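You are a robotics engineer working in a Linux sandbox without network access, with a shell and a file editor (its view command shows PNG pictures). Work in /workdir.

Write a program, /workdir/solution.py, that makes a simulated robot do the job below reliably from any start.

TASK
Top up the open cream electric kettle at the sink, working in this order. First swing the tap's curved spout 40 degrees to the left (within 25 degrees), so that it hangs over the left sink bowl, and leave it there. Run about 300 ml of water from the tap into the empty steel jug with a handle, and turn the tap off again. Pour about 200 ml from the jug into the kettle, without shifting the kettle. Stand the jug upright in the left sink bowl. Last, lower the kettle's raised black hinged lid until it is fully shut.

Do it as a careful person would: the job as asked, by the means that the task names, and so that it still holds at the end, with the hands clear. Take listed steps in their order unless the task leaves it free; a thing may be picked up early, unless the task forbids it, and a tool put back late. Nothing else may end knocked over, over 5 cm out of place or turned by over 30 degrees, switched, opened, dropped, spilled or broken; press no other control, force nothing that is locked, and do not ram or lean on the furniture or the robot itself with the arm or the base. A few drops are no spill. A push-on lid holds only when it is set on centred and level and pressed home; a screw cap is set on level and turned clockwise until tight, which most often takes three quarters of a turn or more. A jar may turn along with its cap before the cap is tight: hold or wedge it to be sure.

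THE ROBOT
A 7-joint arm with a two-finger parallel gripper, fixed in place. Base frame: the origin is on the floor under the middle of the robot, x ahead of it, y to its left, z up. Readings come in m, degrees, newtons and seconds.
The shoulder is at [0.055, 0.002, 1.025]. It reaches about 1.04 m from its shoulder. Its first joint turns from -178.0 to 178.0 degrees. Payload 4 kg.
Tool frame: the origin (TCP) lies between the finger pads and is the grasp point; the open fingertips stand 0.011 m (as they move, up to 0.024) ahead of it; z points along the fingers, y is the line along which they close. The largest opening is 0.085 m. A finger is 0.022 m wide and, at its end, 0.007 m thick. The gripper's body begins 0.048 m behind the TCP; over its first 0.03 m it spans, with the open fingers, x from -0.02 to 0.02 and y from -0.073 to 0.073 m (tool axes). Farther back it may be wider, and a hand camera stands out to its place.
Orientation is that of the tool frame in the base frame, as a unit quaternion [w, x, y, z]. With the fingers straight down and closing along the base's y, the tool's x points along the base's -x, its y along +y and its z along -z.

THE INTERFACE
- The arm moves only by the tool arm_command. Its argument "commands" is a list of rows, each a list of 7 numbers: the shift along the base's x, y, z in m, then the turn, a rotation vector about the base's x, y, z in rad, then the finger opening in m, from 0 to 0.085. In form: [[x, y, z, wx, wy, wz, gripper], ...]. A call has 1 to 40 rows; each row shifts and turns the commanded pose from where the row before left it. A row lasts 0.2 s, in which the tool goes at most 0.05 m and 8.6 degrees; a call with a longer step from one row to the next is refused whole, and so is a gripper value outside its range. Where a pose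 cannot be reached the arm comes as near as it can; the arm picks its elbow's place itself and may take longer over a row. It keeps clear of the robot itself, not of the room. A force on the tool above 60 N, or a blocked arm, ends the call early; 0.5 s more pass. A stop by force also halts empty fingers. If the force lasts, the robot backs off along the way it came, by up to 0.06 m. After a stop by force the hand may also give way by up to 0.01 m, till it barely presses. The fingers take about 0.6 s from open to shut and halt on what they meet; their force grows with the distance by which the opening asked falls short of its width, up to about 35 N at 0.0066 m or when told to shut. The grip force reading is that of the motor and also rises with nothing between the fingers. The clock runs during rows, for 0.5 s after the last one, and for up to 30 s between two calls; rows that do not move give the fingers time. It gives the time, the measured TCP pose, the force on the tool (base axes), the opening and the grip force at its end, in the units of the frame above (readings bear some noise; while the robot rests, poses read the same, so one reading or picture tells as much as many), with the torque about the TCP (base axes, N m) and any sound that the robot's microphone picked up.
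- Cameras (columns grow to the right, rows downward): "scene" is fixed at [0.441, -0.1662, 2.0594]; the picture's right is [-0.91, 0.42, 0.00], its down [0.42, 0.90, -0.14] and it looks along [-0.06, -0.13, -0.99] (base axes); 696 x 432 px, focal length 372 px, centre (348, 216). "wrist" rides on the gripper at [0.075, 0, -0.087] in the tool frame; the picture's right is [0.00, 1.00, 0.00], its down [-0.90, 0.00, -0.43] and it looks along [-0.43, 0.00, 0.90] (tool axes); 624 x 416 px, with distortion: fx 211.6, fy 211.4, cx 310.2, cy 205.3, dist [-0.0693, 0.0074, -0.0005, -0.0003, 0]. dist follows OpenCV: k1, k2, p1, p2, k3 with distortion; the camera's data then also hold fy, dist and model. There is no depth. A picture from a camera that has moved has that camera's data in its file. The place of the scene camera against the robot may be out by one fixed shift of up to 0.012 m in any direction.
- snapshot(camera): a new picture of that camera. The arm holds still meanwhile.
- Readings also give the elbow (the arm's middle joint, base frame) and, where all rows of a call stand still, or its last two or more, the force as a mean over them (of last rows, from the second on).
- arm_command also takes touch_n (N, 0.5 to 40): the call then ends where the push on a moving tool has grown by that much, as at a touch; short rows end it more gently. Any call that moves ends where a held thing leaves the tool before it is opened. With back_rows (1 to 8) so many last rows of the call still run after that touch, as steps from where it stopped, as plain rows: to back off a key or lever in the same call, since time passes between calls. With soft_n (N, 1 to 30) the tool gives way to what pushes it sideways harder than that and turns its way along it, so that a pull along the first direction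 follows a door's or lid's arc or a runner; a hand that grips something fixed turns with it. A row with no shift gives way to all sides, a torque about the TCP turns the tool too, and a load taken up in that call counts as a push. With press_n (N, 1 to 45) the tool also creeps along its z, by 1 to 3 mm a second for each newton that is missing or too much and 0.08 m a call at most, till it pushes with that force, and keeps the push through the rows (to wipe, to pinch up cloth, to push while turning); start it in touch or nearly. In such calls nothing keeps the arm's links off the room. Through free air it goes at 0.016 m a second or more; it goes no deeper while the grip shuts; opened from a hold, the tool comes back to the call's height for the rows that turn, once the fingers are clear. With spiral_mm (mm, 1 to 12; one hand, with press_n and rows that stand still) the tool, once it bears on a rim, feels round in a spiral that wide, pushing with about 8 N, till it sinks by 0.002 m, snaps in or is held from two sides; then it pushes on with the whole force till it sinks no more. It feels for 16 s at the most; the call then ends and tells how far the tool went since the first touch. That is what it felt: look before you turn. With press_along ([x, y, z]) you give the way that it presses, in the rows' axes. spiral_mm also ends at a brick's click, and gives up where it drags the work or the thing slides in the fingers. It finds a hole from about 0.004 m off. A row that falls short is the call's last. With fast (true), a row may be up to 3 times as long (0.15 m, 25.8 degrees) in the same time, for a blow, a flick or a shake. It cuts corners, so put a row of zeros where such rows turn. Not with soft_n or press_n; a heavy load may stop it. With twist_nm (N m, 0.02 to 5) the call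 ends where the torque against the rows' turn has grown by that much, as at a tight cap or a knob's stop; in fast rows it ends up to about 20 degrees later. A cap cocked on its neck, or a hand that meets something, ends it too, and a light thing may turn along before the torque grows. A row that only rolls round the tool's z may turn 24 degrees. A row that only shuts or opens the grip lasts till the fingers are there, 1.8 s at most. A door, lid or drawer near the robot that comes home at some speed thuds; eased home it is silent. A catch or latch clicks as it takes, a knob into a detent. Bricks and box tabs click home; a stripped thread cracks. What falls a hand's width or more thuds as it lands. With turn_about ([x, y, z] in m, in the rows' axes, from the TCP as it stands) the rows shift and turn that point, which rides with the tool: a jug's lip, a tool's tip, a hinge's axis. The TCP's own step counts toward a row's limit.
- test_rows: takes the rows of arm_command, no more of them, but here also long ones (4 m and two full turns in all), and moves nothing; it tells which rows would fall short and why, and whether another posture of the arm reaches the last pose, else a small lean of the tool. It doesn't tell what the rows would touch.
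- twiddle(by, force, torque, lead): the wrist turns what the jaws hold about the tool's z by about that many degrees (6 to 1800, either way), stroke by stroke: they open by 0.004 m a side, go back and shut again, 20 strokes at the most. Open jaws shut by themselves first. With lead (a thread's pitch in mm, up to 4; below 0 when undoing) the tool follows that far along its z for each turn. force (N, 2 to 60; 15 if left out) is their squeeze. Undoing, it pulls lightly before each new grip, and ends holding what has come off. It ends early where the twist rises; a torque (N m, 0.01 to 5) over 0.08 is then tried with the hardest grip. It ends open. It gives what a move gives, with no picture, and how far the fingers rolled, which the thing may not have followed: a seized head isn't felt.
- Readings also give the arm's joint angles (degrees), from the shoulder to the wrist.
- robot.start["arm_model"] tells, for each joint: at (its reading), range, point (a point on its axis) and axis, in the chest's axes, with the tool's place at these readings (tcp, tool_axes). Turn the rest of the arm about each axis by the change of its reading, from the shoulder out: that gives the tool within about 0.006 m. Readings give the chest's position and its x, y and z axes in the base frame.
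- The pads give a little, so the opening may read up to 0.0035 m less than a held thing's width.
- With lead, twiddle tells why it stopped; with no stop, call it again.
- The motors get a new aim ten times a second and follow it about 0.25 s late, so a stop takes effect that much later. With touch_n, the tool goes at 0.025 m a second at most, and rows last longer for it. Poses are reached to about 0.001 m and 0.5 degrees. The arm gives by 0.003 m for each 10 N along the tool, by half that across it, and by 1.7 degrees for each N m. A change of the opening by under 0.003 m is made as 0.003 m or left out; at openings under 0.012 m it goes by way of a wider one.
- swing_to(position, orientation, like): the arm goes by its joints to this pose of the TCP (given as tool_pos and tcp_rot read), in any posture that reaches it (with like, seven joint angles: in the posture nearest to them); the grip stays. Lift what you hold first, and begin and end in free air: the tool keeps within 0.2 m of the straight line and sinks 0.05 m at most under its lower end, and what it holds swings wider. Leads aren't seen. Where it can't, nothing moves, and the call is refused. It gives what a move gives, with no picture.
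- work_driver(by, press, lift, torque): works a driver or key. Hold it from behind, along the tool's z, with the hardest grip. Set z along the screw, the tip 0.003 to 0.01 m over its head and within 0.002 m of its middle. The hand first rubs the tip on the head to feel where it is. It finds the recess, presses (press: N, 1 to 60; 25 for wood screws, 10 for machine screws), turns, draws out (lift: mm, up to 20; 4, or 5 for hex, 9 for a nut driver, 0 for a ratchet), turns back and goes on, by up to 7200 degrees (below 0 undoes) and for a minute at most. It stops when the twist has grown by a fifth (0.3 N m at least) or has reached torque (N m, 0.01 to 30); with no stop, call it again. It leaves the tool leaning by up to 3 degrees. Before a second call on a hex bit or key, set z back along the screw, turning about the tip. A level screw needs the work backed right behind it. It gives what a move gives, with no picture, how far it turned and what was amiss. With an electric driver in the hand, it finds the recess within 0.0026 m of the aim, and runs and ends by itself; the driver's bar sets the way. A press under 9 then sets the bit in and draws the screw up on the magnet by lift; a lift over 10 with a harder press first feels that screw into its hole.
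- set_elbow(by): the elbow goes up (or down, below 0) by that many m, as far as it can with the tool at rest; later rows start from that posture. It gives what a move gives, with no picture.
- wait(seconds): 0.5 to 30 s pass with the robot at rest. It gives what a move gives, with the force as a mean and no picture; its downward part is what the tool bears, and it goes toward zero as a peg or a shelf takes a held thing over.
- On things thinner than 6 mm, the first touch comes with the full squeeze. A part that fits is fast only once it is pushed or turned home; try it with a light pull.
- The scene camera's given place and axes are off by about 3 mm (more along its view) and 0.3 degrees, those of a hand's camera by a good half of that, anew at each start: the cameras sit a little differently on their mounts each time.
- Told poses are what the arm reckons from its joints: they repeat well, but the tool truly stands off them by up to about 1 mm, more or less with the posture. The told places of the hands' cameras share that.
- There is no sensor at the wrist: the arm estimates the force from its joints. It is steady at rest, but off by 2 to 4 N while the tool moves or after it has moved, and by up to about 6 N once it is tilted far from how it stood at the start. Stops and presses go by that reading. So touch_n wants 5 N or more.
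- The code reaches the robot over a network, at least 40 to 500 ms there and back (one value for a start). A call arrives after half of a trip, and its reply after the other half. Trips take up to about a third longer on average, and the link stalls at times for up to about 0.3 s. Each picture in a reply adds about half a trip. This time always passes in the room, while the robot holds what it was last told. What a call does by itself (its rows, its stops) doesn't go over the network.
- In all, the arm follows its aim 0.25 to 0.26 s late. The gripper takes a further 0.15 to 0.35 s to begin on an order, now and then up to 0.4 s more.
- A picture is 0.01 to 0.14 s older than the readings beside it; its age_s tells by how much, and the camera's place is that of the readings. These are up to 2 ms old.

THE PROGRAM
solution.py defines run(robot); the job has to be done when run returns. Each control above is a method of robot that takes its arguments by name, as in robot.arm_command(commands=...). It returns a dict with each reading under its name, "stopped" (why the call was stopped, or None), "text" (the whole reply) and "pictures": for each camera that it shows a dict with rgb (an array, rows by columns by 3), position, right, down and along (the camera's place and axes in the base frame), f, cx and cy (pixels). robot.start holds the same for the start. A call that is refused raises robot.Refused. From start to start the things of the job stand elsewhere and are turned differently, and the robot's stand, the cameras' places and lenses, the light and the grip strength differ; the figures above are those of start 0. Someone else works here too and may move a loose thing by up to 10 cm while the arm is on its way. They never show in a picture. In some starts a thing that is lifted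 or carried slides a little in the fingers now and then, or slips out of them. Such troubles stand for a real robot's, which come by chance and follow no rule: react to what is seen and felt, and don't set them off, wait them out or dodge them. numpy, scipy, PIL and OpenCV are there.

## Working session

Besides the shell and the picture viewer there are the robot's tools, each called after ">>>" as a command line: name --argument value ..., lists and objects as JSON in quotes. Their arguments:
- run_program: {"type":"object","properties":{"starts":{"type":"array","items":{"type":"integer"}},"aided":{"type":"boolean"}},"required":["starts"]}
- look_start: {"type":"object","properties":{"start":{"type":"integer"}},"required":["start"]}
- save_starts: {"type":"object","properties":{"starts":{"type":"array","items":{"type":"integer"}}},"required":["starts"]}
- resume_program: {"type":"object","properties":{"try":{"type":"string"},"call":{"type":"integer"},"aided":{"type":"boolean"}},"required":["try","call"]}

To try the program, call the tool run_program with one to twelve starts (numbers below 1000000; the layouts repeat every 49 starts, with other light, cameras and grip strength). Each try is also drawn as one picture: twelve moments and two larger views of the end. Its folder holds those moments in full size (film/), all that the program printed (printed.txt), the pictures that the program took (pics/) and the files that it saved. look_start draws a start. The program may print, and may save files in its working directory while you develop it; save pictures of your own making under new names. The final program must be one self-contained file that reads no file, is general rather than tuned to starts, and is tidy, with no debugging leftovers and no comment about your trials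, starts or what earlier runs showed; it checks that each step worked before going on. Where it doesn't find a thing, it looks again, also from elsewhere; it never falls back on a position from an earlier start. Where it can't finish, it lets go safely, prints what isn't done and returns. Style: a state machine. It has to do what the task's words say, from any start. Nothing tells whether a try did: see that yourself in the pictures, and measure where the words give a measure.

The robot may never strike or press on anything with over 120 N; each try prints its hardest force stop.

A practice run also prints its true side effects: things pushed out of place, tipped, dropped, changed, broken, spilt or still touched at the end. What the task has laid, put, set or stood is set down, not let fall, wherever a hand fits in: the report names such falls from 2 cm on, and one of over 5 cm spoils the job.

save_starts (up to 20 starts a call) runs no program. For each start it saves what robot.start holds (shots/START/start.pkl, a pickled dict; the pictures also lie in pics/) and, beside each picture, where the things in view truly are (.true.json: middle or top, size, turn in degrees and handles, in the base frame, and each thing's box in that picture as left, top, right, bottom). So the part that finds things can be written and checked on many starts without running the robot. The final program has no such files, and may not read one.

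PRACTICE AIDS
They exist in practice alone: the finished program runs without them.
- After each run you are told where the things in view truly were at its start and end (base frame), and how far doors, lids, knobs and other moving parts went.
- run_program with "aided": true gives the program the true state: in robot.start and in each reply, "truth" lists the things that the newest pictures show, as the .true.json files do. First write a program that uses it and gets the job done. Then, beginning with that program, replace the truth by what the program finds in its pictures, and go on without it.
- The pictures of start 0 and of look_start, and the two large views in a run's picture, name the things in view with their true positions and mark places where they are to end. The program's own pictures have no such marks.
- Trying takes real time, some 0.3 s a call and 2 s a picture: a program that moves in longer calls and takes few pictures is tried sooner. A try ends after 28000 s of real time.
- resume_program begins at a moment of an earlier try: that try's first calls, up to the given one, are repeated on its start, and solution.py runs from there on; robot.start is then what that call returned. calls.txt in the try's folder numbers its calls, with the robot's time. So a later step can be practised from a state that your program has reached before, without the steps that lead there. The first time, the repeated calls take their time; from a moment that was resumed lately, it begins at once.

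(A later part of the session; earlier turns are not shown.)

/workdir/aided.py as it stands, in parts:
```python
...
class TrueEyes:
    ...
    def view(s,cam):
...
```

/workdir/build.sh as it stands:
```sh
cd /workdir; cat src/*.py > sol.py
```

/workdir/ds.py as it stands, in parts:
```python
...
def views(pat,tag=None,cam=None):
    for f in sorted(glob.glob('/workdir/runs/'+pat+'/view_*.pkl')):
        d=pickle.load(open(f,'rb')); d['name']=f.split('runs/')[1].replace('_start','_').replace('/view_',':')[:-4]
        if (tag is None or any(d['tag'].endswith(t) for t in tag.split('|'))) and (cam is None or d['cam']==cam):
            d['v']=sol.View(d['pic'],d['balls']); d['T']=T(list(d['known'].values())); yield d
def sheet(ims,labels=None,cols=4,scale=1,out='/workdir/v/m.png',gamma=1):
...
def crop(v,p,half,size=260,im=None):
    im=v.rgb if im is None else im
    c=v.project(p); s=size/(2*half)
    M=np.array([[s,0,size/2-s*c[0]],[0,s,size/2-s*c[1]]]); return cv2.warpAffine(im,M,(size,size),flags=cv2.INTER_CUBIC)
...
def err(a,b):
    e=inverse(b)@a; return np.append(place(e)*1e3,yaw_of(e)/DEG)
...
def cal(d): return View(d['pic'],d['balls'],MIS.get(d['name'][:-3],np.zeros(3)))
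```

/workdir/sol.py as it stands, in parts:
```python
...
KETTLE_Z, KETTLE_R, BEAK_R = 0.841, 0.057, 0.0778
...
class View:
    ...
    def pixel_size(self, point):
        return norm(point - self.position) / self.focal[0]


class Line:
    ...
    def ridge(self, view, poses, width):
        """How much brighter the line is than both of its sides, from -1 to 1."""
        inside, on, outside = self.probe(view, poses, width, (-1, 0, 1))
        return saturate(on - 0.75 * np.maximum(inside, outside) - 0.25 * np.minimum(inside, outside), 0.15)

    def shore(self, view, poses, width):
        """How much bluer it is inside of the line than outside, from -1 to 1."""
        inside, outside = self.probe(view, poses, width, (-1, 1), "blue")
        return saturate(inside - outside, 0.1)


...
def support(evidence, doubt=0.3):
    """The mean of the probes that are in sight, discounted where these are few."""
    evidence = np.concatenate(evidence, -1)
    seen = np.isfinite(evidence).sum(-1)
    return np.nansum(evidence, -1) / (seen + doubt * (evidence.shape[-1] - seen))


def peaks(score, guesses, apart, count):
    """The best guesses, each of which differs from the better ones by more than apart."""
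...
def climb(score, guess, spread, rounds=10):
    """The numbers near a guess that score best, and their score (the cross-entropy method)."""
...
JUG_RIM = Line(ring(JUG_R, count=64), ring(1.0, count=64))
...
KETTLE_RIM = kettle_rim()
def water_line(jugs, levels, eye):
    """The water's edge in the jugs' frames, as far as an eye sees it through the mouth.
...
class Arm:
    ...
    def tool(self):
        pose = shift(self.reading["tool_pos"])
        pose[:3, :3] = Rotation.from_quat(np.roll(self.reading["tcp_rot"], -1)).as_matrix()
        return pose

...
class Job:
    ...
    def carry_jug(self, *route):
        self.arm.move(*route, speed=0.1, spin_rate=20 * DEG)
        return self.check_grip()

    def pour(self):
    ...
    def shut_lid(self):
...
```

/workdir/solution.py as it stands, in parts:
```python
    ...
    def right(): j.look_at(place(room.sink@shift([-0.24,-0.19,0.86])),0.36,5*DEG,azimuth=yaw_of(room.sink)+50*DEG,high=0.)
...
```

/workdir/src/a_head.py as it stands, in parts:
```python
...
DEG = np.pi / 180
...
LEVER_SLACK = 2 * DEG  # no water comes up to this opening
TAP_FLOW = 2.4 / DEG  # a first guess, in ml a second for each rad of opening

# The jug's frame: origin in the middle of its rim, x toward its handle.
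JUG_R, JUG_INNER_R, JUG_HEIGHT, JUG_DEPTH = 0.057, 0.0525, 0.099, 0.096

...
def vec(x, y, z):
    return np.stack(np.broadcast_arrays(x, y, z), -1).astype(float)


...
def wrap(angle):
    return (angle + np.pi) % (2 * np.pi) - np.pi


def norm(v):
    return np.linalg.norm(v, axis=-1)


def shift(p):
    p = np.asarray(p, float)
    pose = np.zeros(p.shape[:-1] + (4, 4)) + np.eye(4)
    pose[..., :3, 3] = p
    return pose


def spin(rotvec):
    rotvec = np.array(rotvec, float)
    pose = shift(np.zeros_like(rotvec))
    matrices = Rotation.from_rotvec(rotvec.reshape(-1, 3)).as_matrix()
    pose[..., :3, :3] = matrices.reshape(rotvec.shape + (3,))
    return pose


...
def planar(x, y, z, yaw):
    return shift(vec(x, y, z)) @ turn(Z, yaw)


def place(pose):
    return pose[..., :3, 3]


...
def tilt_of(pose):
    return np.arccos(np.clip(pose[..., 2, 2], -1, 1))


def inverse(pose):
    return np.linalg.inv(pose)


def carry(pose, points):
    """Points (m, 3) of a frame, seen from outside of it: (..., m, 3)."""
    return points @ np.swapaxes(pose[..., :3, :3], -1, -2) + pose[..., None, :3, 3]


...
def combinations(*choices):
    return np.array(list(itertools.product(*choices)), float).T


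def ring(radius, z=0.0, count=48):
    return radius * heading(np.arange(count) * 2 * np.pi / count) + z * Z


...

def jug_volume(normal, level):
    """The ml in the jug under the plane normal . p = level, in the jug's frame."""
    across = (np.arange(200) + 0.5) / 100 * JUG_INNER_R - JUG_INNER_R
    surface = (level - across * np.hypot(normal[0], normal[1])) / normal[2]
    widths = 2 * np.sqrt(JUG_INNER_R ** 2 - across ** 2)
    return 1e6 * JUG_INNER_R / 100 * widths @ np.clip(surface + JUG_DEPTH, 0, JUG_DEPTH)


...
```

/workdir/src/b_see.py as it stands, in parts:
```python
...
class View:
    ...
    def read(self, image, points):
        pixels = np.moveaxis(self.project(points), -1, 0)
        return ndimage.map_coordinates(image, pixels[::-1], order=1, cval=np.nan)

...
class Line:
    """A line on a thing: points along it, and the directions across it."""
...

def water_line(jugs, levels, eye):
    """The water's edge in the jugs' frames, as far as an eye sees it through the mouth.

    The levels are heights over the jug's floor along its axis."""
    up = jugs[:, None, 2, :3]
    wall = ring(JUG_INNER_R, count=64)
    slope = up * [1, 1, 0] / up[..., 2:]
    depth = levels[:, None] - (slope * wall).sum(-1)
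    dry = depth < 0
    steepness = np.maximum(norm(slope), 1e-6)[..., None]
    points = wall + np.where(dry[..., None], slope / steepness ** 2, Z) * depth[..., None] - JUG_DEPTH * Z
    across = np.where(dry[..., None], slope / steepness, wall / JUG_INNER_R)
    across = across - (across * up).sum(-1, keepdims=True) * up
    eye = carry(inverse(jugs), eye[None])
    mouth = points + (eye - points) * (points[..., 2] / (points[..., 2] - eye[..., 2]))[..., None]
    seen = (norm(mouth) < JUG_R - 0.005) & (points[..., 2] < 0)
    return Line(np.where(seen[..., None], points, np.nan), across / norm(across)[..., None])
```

View /workdir/v/m.png

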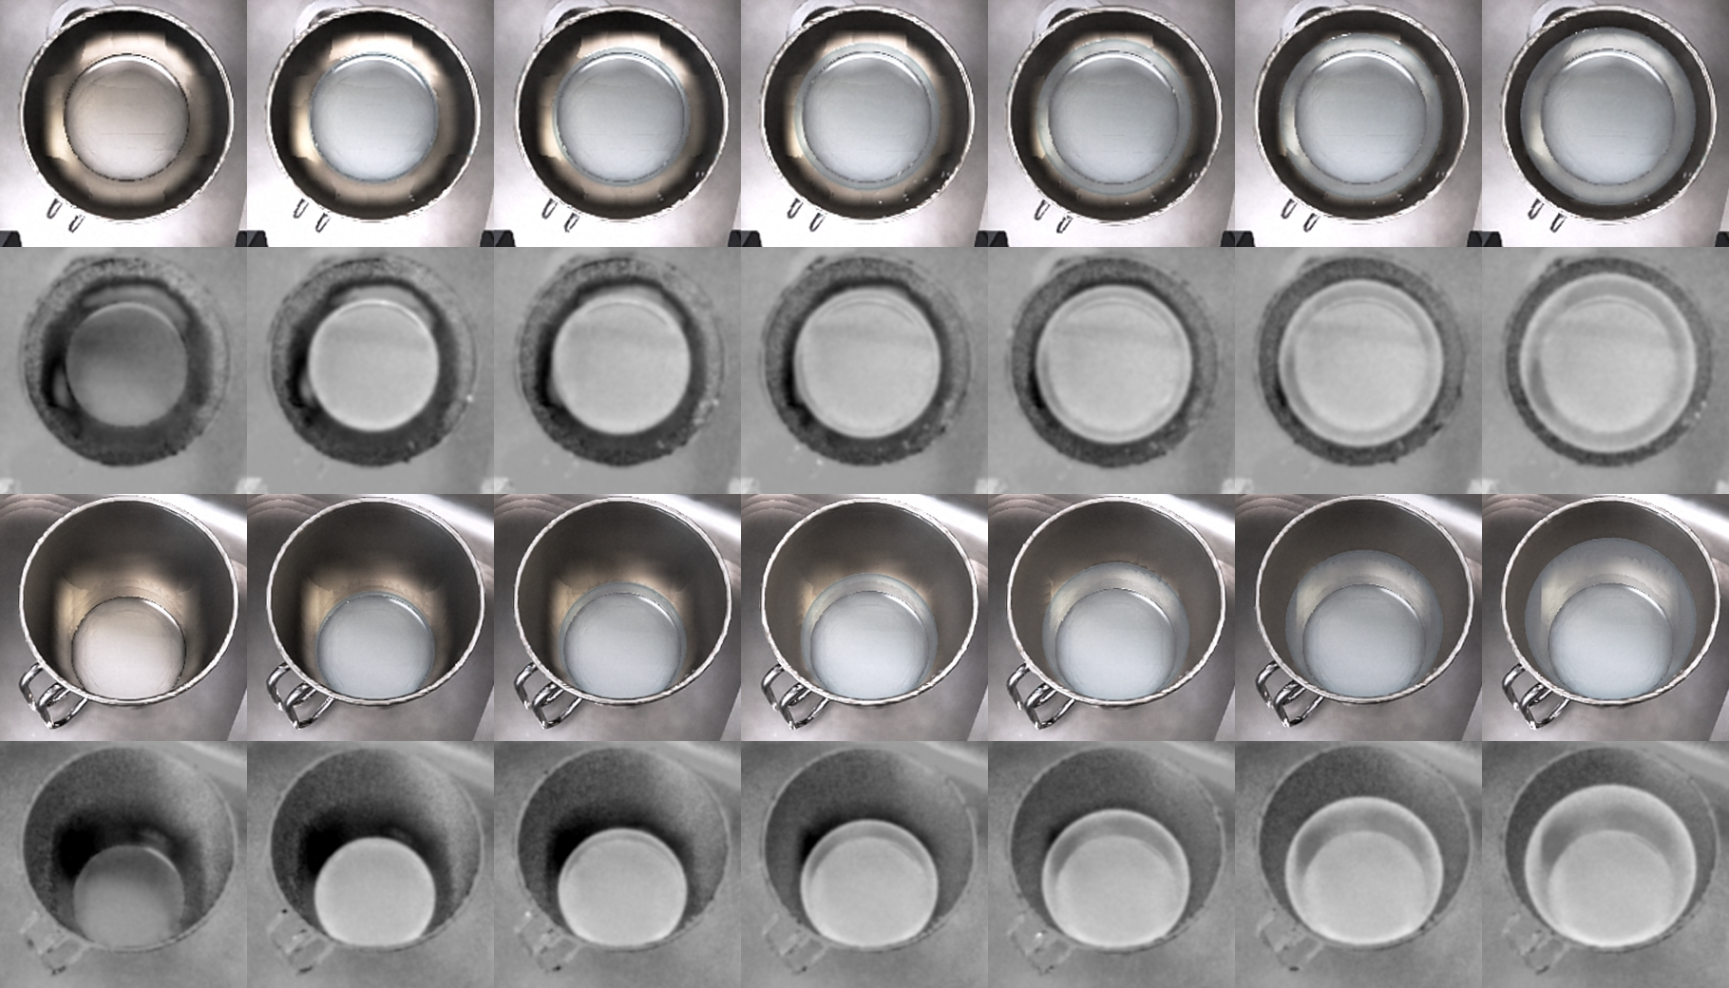

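```bash
cd /workdir && export OMP_NUM_THREADS=1 && cat > t1.py <<'E'
from ds import *
import warnings; warnings.simplefilter('ignore')
np.set_printoptions(precision=2)
prev=0
for a,b in zip(views('014*','top.look_at'),views('014*','oblique.look_at')):
    V=[cal(a),cal(b)]; J=[]
    for v in V:
        p=place(a['T']['jug']); n,_=climb(lambda n:support([JUG_RIM.ridge(v,shift(n),.002)]),p,[.001,.001,.001]); J.append(shift(n))
    out=[]
    for r in np.arange(.049,.057,.00025):
        sol.JUG_INNER_R=r; lv=np.arange(-0.0,.075,.00025)
        sc=[support([water_line(np.broadcast_to(j,(len(lv),4,4)),lv,v.position).shore(v,np.broadcast_to(j,(len(lv),4,4)),0.001)]) for v,j in zip(V,J)]
        out.append([r*1e3]+[1e3*(lv@np.exp((s-s.max())/.01))/np.exp((s-s.max())/.01).sum() for s in sc]+[s.max() for s in sc])
    out=np.array(out); r=np.interp(0,out[:,2]-out[:,1],out[:,0]); l=np.interp(r,out[:,0],out[:,2])
    print(a['name'],(place(J[0])-p)*1e3,(place(J[1])-p)*1e3,'r %.2f level %.2f d %.2f'%(r,l,l-prev),'oblique level @r=52,53,54',np.interp([52,53,54],out[:,0],out[:,2]),'best r oblique',out[np.argmax(out[:,4]),0],out[:,3:].max(0)); prev=l
E
python3 t1.py
```

```text
014_104:06 [ 0.27 -2.33  2.13] [ 1.15 -3.49  1.73] r 56.75 level 1.70 d 1.70 oblique level @r=52,53,54 [1.63 0.42 0.16] best r oblique 50.5 [0.39 0.35]
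014_104:08 [ 0.21 -1.97  1.85] [ 0.97 -3.21  1.84] r 52.54 level 13.45 d 11.74 oblique level @r=52,53,54 [14.63 12.47 10.43] best r oblique 52.50000000000001 [0.57 0.54]
014_104:10 [-0.02 -2.71  1.82] [-1.75  3.06 -3.31] r 49.37 level 41.85 d 28.41 oblique level @r=52,53,54 [44.08 41.95 39.96] best r oblique 56.50000000000001 [0.54 0.23]
014_104:12 [ 0.62 -2.23  1.82] [ 1.11 -3.21  1.57] r 53.79 level 35.61 d -6.24 oblique level @r=52,53,54 [39.02 37.12 35.23] best r oblique 53.00000000000001 [0.58 0.55]
014_104:14 [ 0.05 -1.76  1.77] [ 1.12 -3.02  1.6 ] r 53.93 level 47.51 d 11.90 oblique level @r=52,53,54 [51.03 49.13 47.39] best r oblique 53.50000000000001 [0.6  0.53]
014_104:16 [ 0.55 -2.26  1.77] [-1.77  2.16 -1.66] r 51.93 level 66.96 d 19.45 oblique level @r=52,53,54 [72.01 73.95 72.3 ] best r oblique 56.50000000000001 [0.59 0.25]
014_104:18 [ 0.28 -2.33  1.97] [ 1.29 -3.44  1.82] r 50.53 level 31.78 d -35.18 oblique level @r=52,53,54 [74.38 72.86 71.27] best r oblique 54.25000000000001 [0.56 0.52]
```

```bash
cd /workdir && export OMP_NUM_THREADS=1 && sed -i 's/n,_=climb(lambda n:support(\[JUG_RIM.ridge(v,shift(n),.002)\]),p,\[.001,.001,.001\])/n,_=climb(lambda n:support([JUG_RIM.ridge(v,shift(n),.005)]),p,[.003,.003,.002]); n,_=climb(lambda n:support([JUG_RIM.ridge(v,shift(n)@np.diag([.0572\/.057,.0572\/.057,1,1]),.002)]),n,[.001,.001,.001])/' t1.py && python3 t1.py
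```

```text
014_104:06 [ 0.26 -2.29  1.48] [ 1.4  -3.35  1.56] r 56.75 level 1.16 d 1.16 oblique level @r=52,53,54 [1.46 0.36 0.11] best r oblique 50.5 [0.39 0.35]
014_104:08 [0.56 0.52 6.6 ] [ 1.21 -3.33  1.38] r 52.09 level 14.55 d 13.39 oblique level @r=52,53,54 [14.74 12.58 10.51] best r oblique 52.75000000000001 [0.42 0.54]
014_104:10 [-0.03 -2.71  1.23] [ 1.42 -3.59  1.42] r 53.33 level 24.60 d 10.06 oblique level @r=52,53,54 [27.33 25.28 23.22] best r oblique 53.00000000000001 [0.54 0.54]
014_104:12 [0.76 0.19 6.26] [ 1.32 -3.28  1.15] r 52.50 level 38.21 d 13.61 oblique level @r=52,53,54 [39.22 37.32 35.4 ] best r oblique 52.75000000000001 [0.42 0.55]
014_104:14 [ 0.06 -1.75  1.17] [ 1.35 -3.11  1.18] r 54.12 level 47.33 d 9.12 oblique level @r=52,53,54 [51.19 49.3  47.55] best r oblique 53.50000000000001 [0.6  0.53]
014_104:16 [0.73 0.15 6.08] [ 2.22 -4.25  1.75] r 52.25 level 61.90 d 14.57 oblique level @r=52,53,54 [62.36 60.6  58.9 ] best r oblique 53.50000000000001 [0.4  0.51]
014_104:18 [0.5  0.27 6.44] [ 1.42 -3.42  1.55] r 49.00 level 30.40 d -31.50 oblique level @r=52,53,54 [74.45 73.03 71.44] best r oblique 54.25000000000001 [0.32 0.52]
```

```bash
cd /workdir && export OMP_NUM_THREADS=1 && python3 - <<'E'
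s=open('src/a_head.py').read()
s=s.replace("JUG_R, JUG_INNER_R, JUG_HEIGHT, JUG_DEPTH = 0.057, 0.0525, 0.099, 0.096","JUG_R, JUG_HEIGHT = 0.0572, 0.100\nJUG_DEPTH, JUG_FLOOR_R, JUG_FLARE = 0.0955, 0.0525, 0.022  # its inside widens upward")
s=s.replace("TAP_FLOW = 2.4 / DEG","TAP_FLOW = 2.7 / DEG")
a=s.index('def jug_volume'); s=s[:a]+'''def jug_volume(tilt, level):
    """The ml in the jug; the level is the water's height over its floor, along its axis."""
    heights = (np.arange(400) + 0.5) / 400 * JUG_DEPTH
    radii = JUG_FLOOR_R + JUG_FLARE * heights
    shore = np.clip((level - heights) / np.tan(tilt + 1e-6) / radii, -1, 1)
    return 1e6 * JUG_DEPTH * np.mean(radii ** 2 * (np.arccos(-shore) + shore * np.sqrt(1 - shore ** 2)))


def jug_level(tilt, volume):
    return optimize.brentq(lambda level: jug_volume(tilt, level) - max(volume, 0.1), -1, 1)


def brim_tilt(volume):
    """The tilt at which the jug holds just so many ml."""
    lip = JUG_FLOOR_R + JUG_FLARE * JUG_DEPTH
    return optimize.brentq(lambda tilt: jug_volume(tilt, JUG_DEPTH - lip * np.tan(tilt)) - volume, 0.0, 89 * DEG)


'''
open('src/a_head.py','w').write(s)
s=open('src/b_see.py').read()
a=s.index('def water_line'); s=s[:a]+'''def water_line(jugs, levels, eye):
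    """The water's edge in the jugs' frames, as far as an eye sees it through the mouth."""
    up, around = jugs[:, None, 2, :3], ring(1.0, count=64)
    slope = up * [1, 1, 0] / up[..., 2:]
    steepness = np.maximum(norm(slope), 1e-6)[..., None]
    rise = (slope * around).sum(-1, keepdims=True)
    depth = levels[:, None, None] - rise * JUG_FLOOR_R
    on_wall = (Z + JUG_FLARE * around) / (1 + JUG_FLARE * rise)
    points = (JUG_FLOOR_R * around - JUG_DEPTH * Z
              + depth * np.where(depth > 0, on_wall, slope / steepness ** 2))
    across = np.where(depth > 0, around, slope / steepness)
    across = across - (across * up).sum(-1, keepdims=True) * up
    eye = carry(inverse(jugs), eye[None])
    mouth = points + (eye - points) * (points[..., 2:] / (points - eye)[..., 2:])
    seen = (norm(mouth) < JUG_R - 0.006) & (points[..., 2] < 0)
    return Line(np.where(seen[..., None], points, np.nan), across / (norm(across)[..., None] + 1e-9))


def water_score(view, jugs, levels, width):
    return support([water_line(jugs, levels, view.position).shore(view, jugs, width)], doubt=0.5)
'''
open('src/b_see.py','w').write(s)
E
sh build.sh; cat > t1.py <<'E'
from ds import *
np.set_printoptions(precision=1)
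print([(V,round(brim_tilt(V)/DEG,1)) for V in (60,80,100,120,140,200,300,350)])
def stand(v,p):
    n,_=climb(lambda n:support([JUG_RIM.ridge(v,shift(vec(n[:,0],n[:,1],p[2])),.005)]),p[:2],[.003,.003])
    n,s=climb(lambda n:support([JUG_RIM.ridge(v,shift(n),.002)]),np.append(n,p[2]),[.001,.001,.001]); return shift(n),s
def level(v,J):
    lv=np.arange(-.06,.09,.00025); sc=water_score(v,np.broadcast_to(J,(len(lv),4,4)),lv,.0015); k=np.nanargmax(sc); return lv[k],sc[k]
def held(v,tool,grip,V0):
    def pose(n): return tool@shift(n[...,:3])@spin(n[...,3:6])@grip
    l0=jug_level(tilt_of(tool@grip),V0); sig=np.array([.002,.002,.002,2*DEG,2*DEG,2*DEG])
    def score(w,ww): return lambda n: support([JUG_RIM.ridge(v,pose(n),w)],doubt=.6)+water_score(v,pose(n),l0+n[:,6],ww)-0.003*np.log1p((n[:,:6]/sig)**2).sum(1)
    n,_=climb(score(.004,.004),np.zeros(7),[.003,.002,.003,2*DEG,2*DEG,2*DEG,.006],6)
    n,s=climb(score(.002,.0015),n,[.001,.001,.001,DEG,DEG,DEG,.002],12)
    return pose(n),n,l0+n[6],s
if __name__=='__main__':
  for d in list(views('014*','top.look_at'))+list(views('014*','oblique.look_at')):
    v=cal(d); p=place(d['T']['jug'])+.001*Z; J,s=stand(v,p); l,sc=level(v,J); print(d['name'],(place(J)-p)*1e3,'%.2f V %.0f %.2f'%(s,jug_volume(0,l),sc))
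  for r in ('012_start12','012_start46','012_start1'):
    for d in views(r,cam='wrist'):
        k=int(d['name'][-2:]); v=cal(d)
        if k in (8,9,11,23):
            p=place(d['T']['jug'])+.001*Z; J,s=stand(v,p); l,sc=level(v,J); print(d['name'],(place(J)-p)*1e3,'%.2f V %.0f %.2f'%(s,jug_volume(0,l),sc))
        if k in (5,6,12,13,15,16,21,22):
            P,n,l,s=held(v,d['tool'],d['grip'],0 if k<7 else 320 if k<17 else 100); tr=d['known']['steel jug']
            print(d['name'],'held',n[:3]*1e3,n[3:6]/DEG,'tilt %.1f (%d) V %.0f  %.2f'%(tilt_of(P)/DEG,tr['tilt'],jug_volume(tilt_of(P),l),s))
E
python3 t1.py
```

```text
[(60, 74.5), (80, 71.5), (100, 68.8), (120, 66.4), (140, 64.1), (200, 58.0), (300, 49.8), (350, 46.2)]
014_104:06 [ 0.3 -2.3  0.5] 0.65 V 0 0.35
014_104:08 [ 0.2 -2.   0.3] 0.62 V 108 0.57
014_104:10 [-0.  -2.7  0.2] 0.64 V 224 0.54
014_104:12 [ 0.6 -2.2  0.2] 0.63 V 332 0.57
014_104:14 [ 0.1 -1.8  0.2] 0.62 V 433 0.60
014_104:16 [ 0.5 -2.3  0.2] 0.62 V 530 0.58
014_104:18 [ 0.3 -2.3  0.4] 0.62 V 648 0.56
014_104:07 [ 1.4 -3.3  0.6] 0.72 V 0 0.30
014_104:09 [ 1.2 -3.3  0.4] 0.72 V 110 0.49
014_104:11 [ 1.4 -3.6  0.4] 0.72 V 215 0.51
014_104:13 [ 1.3 -3.3  0.1] 0.71 V 319 0.51
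014_104:15 [ 1.3 -3.1  0.2] 0.71 V 422 0.49
014_104:17 [ 2.2 -4.3  0.7] 0.71 V 521 0.48
014_104:19 [ 1.4 -3.4  0.6] 0.72 V 630 0.46
012_12:05 held [ 3.  -2.  -1.5] [ 1.2 -0.8  2.1] tilt 3.1 (2) V 10  0.76
012_12:06 held [ 0.3 -1.5 -0.7] [ 1.4 -0.3 -0.1] tilt 1.1 (1) V 4  0.85
012_12:08 [ 0.6  0.3 -1. ] 0.66 V 188 0.48
012_12:09 [ 0.8  0.4 -1. ] 0.66 V 325 0.48
012_12:11 [-0.2  0.9 -0.9] 0.58 V 317 0.40
012_12:12 held [-1.2  0.7  2.6] [ 0.  -0.3 -2.7] tilt 0.1 (2) V 317  0.88
012_12:13 held [1.5 0.3 0.5] [ 0.2  0.5 -0. ] tilt 0.4 (1) V 304  0.81
012_12:15 held [1.7 1.2 1.1] [ 0.9 -0.1 -1.3] tilt 32.1 (32) V 320  0.88
012_12:16 held [ 2.8  0.8 -0.3] [ 1.2 -0.1 -0.3] tilt 40.0 (40) V 313  0.84
012_12:21 held [1.9 1.  0. ] [ 0.9  0.1 -1.1] tilt 40.0 (40) V 91  0.83
012_12:22 held [0.5 0.9 2.8] [-0.3 -0.3 -1.2] tilt 0.6 (1) V 62  0.90
012_12:23 [ 0.8  0.1 -0.7] 0.60 V 91 0.44
012_46:05 held [ 0.2 -2.1 -1.3] [ 2.5  0.8 -1.8] tilt 2.3 (2) V 15  0.73
012_46:06 held [ 0.6 -2.9 -0.8] [ 1.2  2.  -0.8] tilt 1.9 (1) V 27  0.73
012_46:08 [ 2.   0.2 -1.1] 0.64 V 198 0.46
012_46:09 [ 2.1  0.2 -1. ] 0.65 V 330 0.47
012_46:11 [ 1.2  0.4 -1.7] 0.58 V 325 0.39
012_46:12 held [-0.1 -2.1  1.1] [ 1.9  0.4 -1.6] tilt 1.4 (2) V 310  0.87
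012_46:13 held [ 3.5 -2.4  3. ] [-0.6  0.2  2.4] tilt 0.7 (2) V 308  0.79
012_46:15 held [ 0.3 -1.7  0.7] [ 2.   0.2 -1.7] tilt 32.3 (33) V 311  0.91
012_46:16 held [-1.1 -0.9  1.5] [ 1.9 -0.3 -2.4] tilt 39.9 (41) V 300  0.83
012_46:21 held [-1.  -2.  -1.8] [ 3.6  0.1 -2.7] tilt 41.2 (41) V 88  0.89
012_46:22 held [ 2.  -1.3  3.6] [-0.3  0.9  1.2] tilt 1.2 (2) V 74  0.85
012_46:23 [ 1.8  1.2 -0.2] 0.58 V 85 0.48
012_1:05 held [-0.1 -0.6 -3.3] [ 2.4 -0.3 -0.5] tilt 2.6 (2) V 9  0.71
012_1:06 held [ 2.3 -0.1 -0.8] [ 1.3 -1.   1.5] tilt 2.2 (1) V 8  0.78
012_1:08 [ 0.2 -0.  -0.6] 0.62 V 196 0.45
012_1:09 [ 1.  -0.6 -0.2] 0.63 V 343 0.45
012_1:11 [-0.3 -0.1 -0.9] 0.50 V 336 0.37
012_1:12 held [-0.4 -0.3 -1. ] [ 2.   1.  -0.9] tilt 2.1 (2) V 302  0.88
012_1:13 held [-0.2  0.2  1.2] [ 0.8  0.2 -0.4] tilt 0.6 (2) V 323  0.84
012_1:15 held [-0.7 -1.  -0.2] [ 1.8 -0.1 -1.4] tilt 32.7 (33) V 346  0.81
012_1:16 held [-1.6 -0.3  4.6] [-0.6  0.  -1.8] tilt 38.3 (41) V 327  0.84
012_1:21 held [-0.1 -1.  -0.2] [ 1.8  0.2 -0.8] tilt 41.4 (42) V 81  0.89
012_1:22 held [-2.1  0.4  1.4] [ 1.   0.6 -2. ] tilt 0.6 (2) V 52  0.86
012_1:23 [ 0.1 -0.7 -0.7] 0.54 V 73 0.44
```

```bash
cd /workdir && export OMP_NUM_THREADS=1
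grep -ho "heard[^.]*" runs/01[24]*/log.txt | sort | uniq -c; python3 - <<'E'
import logbot
L=logbot.read('runs/014_start104')
print(type(L),len(L)); print(L[40] if not isinstance(L[40],dict) else {k:str(v)[:600] for k,v in L[40].items()})
E
cat logbot.py; cat > t2.py <<'E'
from ds import *
np.set_printoptions(precision=1)
import time
def kfit(V,S):
    def pose(n): return S@planar(n[...,0],n[...,1],KETTLE_Z,n[...,2])
    def score(w): return lambda n: support([KETTLE_RIM.ridge(v,pose(n),w) for v in V])
    G=combinations(np.arange(-.42,-.05,.007),np.arange(-.37,-.08,.007),np.arange(0,360,30)*DEG).T
    P=peaks(score(.006),G,[.012,.012,45*DEG],12)
    F=sorted([climb(score(.003),g,[.003,.003,12*DEG]) for g in P],key=lambda f:-f[1])
    far=[f[1] for f in F if norm(f[0][:2]-F[0][0][:2])>.01 or abs(wrap(f[0][2]-F[0][0][2]))>15*DEG]
    return pose(F[0][0]),F[0][1],max(far+[0])
for d in list(views('013*','kettle.look_at'))+list(views('013*','right.look_at'))+list(views('012*','find_kettle.look_at')):
    t=time.time(); K,s,s2=kfit([cal(d)],d['T']['sink']); print(d['name'],err(K,d['T']['kettle']),'%.2f %.2f %.1fs'%(s,s2,time.time()-t))
E
python3 t2.py
```

```text
      3 heard: click
<class 'list'> 172
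(41, 'arm_command', {'commands': [[0.0014917686329732893, -0.00019920464046074837, -0.00048096935418961984, -0.0005520393054231602, 0.00026510704642301663, 3.148247622924116e-17, 0.03], [0.002983537265946523, -0.00039840928092160777, -0.0009619387083794617, -0.001104078610846203, 0.0005302140928460601, -9.92794330804816e-18, 0.03], [0.004475305898919868, -0.0005976139213823561, -0.0014429080625693036, -0.0016561179162694908, 0.000795321139269092, 1.5723057928313815e-19, 0.03], [0.0044753058989198125, -0.0005976139213823561, -0.0014429080625690816, -0.0016561179162697466, 0.0007953211392690648, 4.042848179875848e-17, 0.03], [0.0044753058989198125, -0.0005976139213823561, -0.0014429080625690816, -0.0016561179162695569, 0.0007953211392690718, -2.1573888363261007e-17, 0.03], [0.0044753058989198125, -0.0005976139213823561, -0.0014429080625690816, -0.0016561179162694428, 0.0007953211392691158, -5.658077391455635e-18, 0.03], [0.004475305898919868, -0.0005976139213823561, -0.0014429080625693036, -0.001656117916269802, 0.0007953211392690168, 8.316385912709341e-17, 0.03], [0.0044753058989198125, -0.0005976139213823561, -0.0014429080625690816, -0.0016561179162669494, 0.0007953211392690415, -3.9610618088541244e-17, 0.03], [0.0044753058989198125, -0.0005976139213823561, -0.0014429080625690816, -0.0016561179162656865, 0.0007953211392690707, 9.458981061755796e-18, 0.03], [0.0044753058989198125, -0.0005976139213823561, -0.0014429080625690816, -0.0016561179162642116, 0.000795321139269146, -4.8280005180597364e-17, 0.03], [0.004475305898919868, -0.0005976139213822451, -0.0014429080625693036, -0.0016561179162649466, 0.0007953211392690236, 3.260708104305161e-17, 0.03], [0.0044753058989198125, -0.0005976139213823561, -0.0014429080625690816, -0.001656117916265281, 0.0007953211392690667, -3.439617445277337e-17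, 0.03], [0.0044753058989198125, -0.0005976139213823561, -0.0014429080625690816, -0.0016561179162641866, 0.0007953211392690811, -3.287834349700675e-17, 0.03], [0.0044753058989198125, -0.0005976139213823561, -0.0014429080625690816, -0.0016561179162667237, 0.0007953211392690548, -1.1366712090391205e-17, 0.03], [0.004475305898919868, -0.0005976139213823561, -0.0014429080625693036, -0.0016561179162699782, 0.000795321139269071, 1.1397417052002051e-17, 0.03], [0.0044753058989198125, -0.0005976139213823561, -0.0014429080625690816, -0.0016561179162703995, 0.000795321139269092, -1.8029688759945337e-17, 0.03], [0.0044753058989198125, -0.0005976139213823561, -0.0014429080625690816, -0.0016561179162696384, 0.0007953211392690355, -1.2387863822307855e-17, 0.03], [0.004475305898919868, -0.0005976139213823561, -0.0014429080625690816, -0.001656117916270408, 0.0007953211392690941, 1.3515741765616696e-17, 0.03], [0.0044753058989198125, -0.0005976139213823561, -0.0014429080625693036, -0.0016561179162695324, 0.0007953211392690724, -3.652926931171461e-17, 0.03], [0.002983537265946523, -0.00039840928092160777, -0.0009619387083794617, -0.001104078610845091, 0.0005302140928460452, -3.4148353564545086e-17, 0.03], [0.0014917686329732893, -0.00019920464046074837, -0.00048096935418961984, -0.0005520393054203748, 0.0002651070464230542, 3.89590975556371e-17, 0.03]], 'touch_n': 10}, {'stopped': None, 'text': "time: 118.3\ntool_pos: [0.4983, -0.6457, 1.021]\ntcp_rot: [-0.156, 0.74, -0.347, 0.555]\nforce: [0.4, -1.3, -1.6]\ntorque: [-0.1, -0.21, 0.26]\nfinger_gap: 0.0307\ngripper_force: 0.1\njoint angles: [-75.0, 53.7, 2.0, 64.4, 96.4, -61.7, -108.6]\nelbow: [0.1431, -0.3291, 1.2729]\njoints allow a turn about the tool's z of: [60.0, -290.0]\nchest position: [0.0001, 0.0001, 1.0248]\nchest axes: [[1.0, 0.0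, 0.0], [0.0, 1.0, 0.0], [0.0, 0.0, 1.0]]", 'time': 118.3, 'tool_pos': [0.4983, -0.6457, 1.021], 'tcp_rot': [-0.156, 0.74, -0.347, 0.555], 'force': [0.4, -1.3, -1.6], 'torque': [-0.1, -0.21, 0.26], 'finger_gap': 0.0307, 'gripper_force': 0.1, 'joint angles': [-75.0, 53.7, 2.0, 64.4, 96.4, -61.7, -108.6], 'elbow': [0.1431, -0.3291, 1.2729], "joints allow a turn about the tool's z of": [60.0, -290.0], 'chest position': [0.0001, 0.0001, 1.0248], 'chest axes': [[1.0, 0.0, 0.0], [0.0, 1.0, 0.0], [0.0, 0.0, 1.0]], 'truth': [{'name': 'tap spout', 'centre': [0.556, -0.528, 1.193], 'handles': [[0.558, -0.398, 1.185]], 'moves': 'turns', 'axis': [0.0, 0.0, 1.0], 'pivot': [0.555, -0.622, 0.893], 'now': -40.0, 'shut_open': [0.0, 75.0]}, {'name': 'steel jug', 'centre': [0.571, -0.38, 0.695], 'size': [0.151, 0.114, 0.1], 'yaw': -71.0, 'tilt': 0, 'foot_top_z': [0.645, 0.745]}, {'name': 'kettle', 'centre': [0.12, -0.598, 0.743], 'size': [0.219, 0.156, 0.196], 'yaw': 146.0, 'tilt': 0, 'foot_top_z': [0.645, 0.841], 'handles': [[0.042, -0.546, 0.758]]}, {'name': 'left sink bowl', 'top': [0.509, -0.276, 0.645], 'size': [0.31, 0.32], 'yaw': -135.0}, {'name': 'kettle lid', 'centre': [0.101, -0.586, 0.901], 'handles': [[0.084, -0.574, 0.921]], 'moves': 'turns', 'axis': [-0.56, -0.83, 0.0], 'pivot': [0.095, -0.581, 0.844], 'now': 81.8, 'shut_open': [0.0, 82.0]}, {'name': 'tap lever', 'centre': [0.511, -0.606, 0.967], 'handles': [[0.496, -0.64, 1.014]], 'moves': 'turns', 'axis': [0.9, -0.43, 0.0], 'pivot': [0.524, -0.605, 0.959], 'now': 0.0, 'shut_open': [0.0, 50.0]}, {'name': 'washing-up liquid bottle', 'centre': [0.53, -0.724, 1.01], 'size': [0.092, 0.05, 0.234], 'yaw': -129.0, 'tilt': 0, 'foot_top_z': [0.893, 1.127]}, {'name': 'bottle cap', 'centre': [0.53, -0.724, 1.13], 'size': [0.032, 0.031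, 0.03], 'yaw': -129.0, 'tilt': 0, 'foot_top_z': [1.115, 1.145]}, {'name': 'spray head', 'centre': [0.562, -0.398, 1.056], 'handles': [[0.562, -0.398, 1.055]], 'moves': 'turns', 'axis': [0.09, -1.0, 0.0], 'pivot': [0.558, -0.398, 1.079], 'now': 10.0, 'shut_open': [0.0, 30.0]}]})
import pickle, numpy as np
class Log:
    """dev: wraps the robot and writes each call and its reply to log.txt / log.pkl"""
    def __init__(s,r): s._r=r; s._n=0; s._f=open('log.txt','w'); s._p=open('log.pkl','wb'); s.start=r.start; s.Refused=r.Refused
    def __getattr__(s,name):
        f=getattr(s._r,name)
        def g(**k):
            s._n+=1
            try: r=f(**k)
            except s.Refused as e: print(s._n,name,'REFUSED',e,file=s._f,flush=True); raise
            a={x:(('%d rows gap %.3f'%(len(y),y[-1][-1])) if x=='commands' else (np.round(y,3).tolist() if isinstance(y,list) else y)) for x,y in k.items()}
            lines=[l for l in r['text'].split('\n') if not l.startswith(('chest','elbow','torque','joints allow','tcp_rot'))]
            print(s._n,name,a,' | '.join(lines)[:420],file=s._f,flush=True)
            pickle.dump((s._n,name,k,{x:y for x,y in r.items() if x!='pictures'}),s._p); s._p.flush()
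            return r
        return g
def read(d):
    f=open(d+'/log.pkl','rb'); o=[]
    while True:
        try: o.append(pickle.load(f))
        except EOFError: return o
013_100:04 [-1.  -0.9  0.  -1. ] 0.58 0.31 1.1s
013_101:04 [ -23.4 -270.2    0.  -126.3] 0.13 0.12 1.0s
013_102:04 [-3.9 -0.2  0.  -1. ] 0.37 0.34 1.0s
013_103:04 [-1.   2.   0.  -1.1] 0.54 0.29 1.0s
013_104:04 [ 0.3  1.5  0.  -0.2] 0.57 0.34 1.0s
013_105:04 [-2.2  1.   0.   1.2] 0.62 0.24 1.0s
013_106:04 [-0.7 -0.9  0.   1.2] 0.54 0.31 1.0s
013_107:04 [-0.9 -0.1  0.   0.4] 0.54 0.33 1.0s
013_108:04 [-0.7 -1.5  0.  -0.4] 0.58 0.26 1.1s
013_109:04 [-0.1  1.4  0.  -0.1] 0.67 0.40 1.1s
013_83:04 [-0.5 -0.6  0.   1. ] 0.66 0.28 1.0s
013_85:04 [ 1.3  0.8  0.  -0.2] 0.67 0.14 1.0s
013_100:03 [-0.6 -0.8  0.   0.5] 0.36 0.10 1.0s
013_101:03 [-94.9 -64.6   0.  174.1] 0.18 0.11 1.0s
013_102:03 [-4.   0.   0.  -1.2] 0.42 0.31 1.0s
013_103:03 [-3.2  1.5  0.  -2.4] 0.35 0.18 1.1s
013_104:03 [  -2.1    0.1    0.  -149.8] 0.37 0.17 1.0s
013_105:03 [   0.5    0.1    0.  -158.6] 0.15 0.15 1.0s
013_106:03 [-0.3 -0.1  0.   0.1] 0.25 0.11 1.0s
013_107:03 [-82.8  74.8   0.   83.5] 0.17 0.17 1.0s
013_108:03 [-26.1 -24.9   0.  -96. ] 0.14 0.13 1.0s
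013_109:03 [-2.6  1.4  0.   1.1] 0.46 0.29 1.0s
013_83:03 [-2.6 -0.8  0.  -0.6] 0.52 0.21 1.0s
013_85:03 [ 1.7  1.4  0.  -1.1] 0.42 0.12 1.0s
012_1:10 [-0.9 -0.9  0.   0.1] 0.60 0.19 1.0s
012_1:24 [-1.2 -0.3  0.   0.4] 0.60 0.20 1.1s
012_12:10 [-0.3 -0.2  0.  -0.7] 0.39 0.17 1.1s
012_12:24 [-0.1 -0.2  0.  -1.5] 0.32 0.17 1.0s
012_46:10 [  2.8   1.5   0.  163.4] 0.17 0.10 1.0s
012_46:24 [-1.1  1.9  0.  -1. ] 0.31 0.14 1.0s
```

```bash
cd /workdir && export OMP_NUM_THREADS=1 && cat > t1.py <<'E'
from ds import *
D={d['name']:d for d in list(views('013*','kettle.look_at|right.look_at'))+list(views('012*','find_kettle.look_at|shut_lid.look_at|pour.carry_jug.check_grip'))}
rows=[['013_101:04','013_102:04','013_101:03','013_104:03','013_105:03','013_107:03','013_108:03'],['012_46:10','012_12:10','012_12:13','012_46:13','012_12:31','012_46:31','012_1:31']]
ims=[];lab=[]
for row in rows:
  A=[];B=[]
  for n in row:
    d=D[n]; v=cal(d); c=place(d['T']['kettle']); half=0.14/v.pixel_size(c); A.append(crop(v,c,half,260))
    b=cv2.GaussianBlur(v.light[...,2]-v.light[...,0],(0,0),1.0); b=np.clip(128+(b-np.median(b))*700,0,255).astype(np.uint8); B.append(crop(v,c,half,260,b))
  ims+=A+B; lab+=row*2
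sheet(ims,lab,7,1,gamma=.8)
E
python3 t1.py
```

```text
(no output)
```

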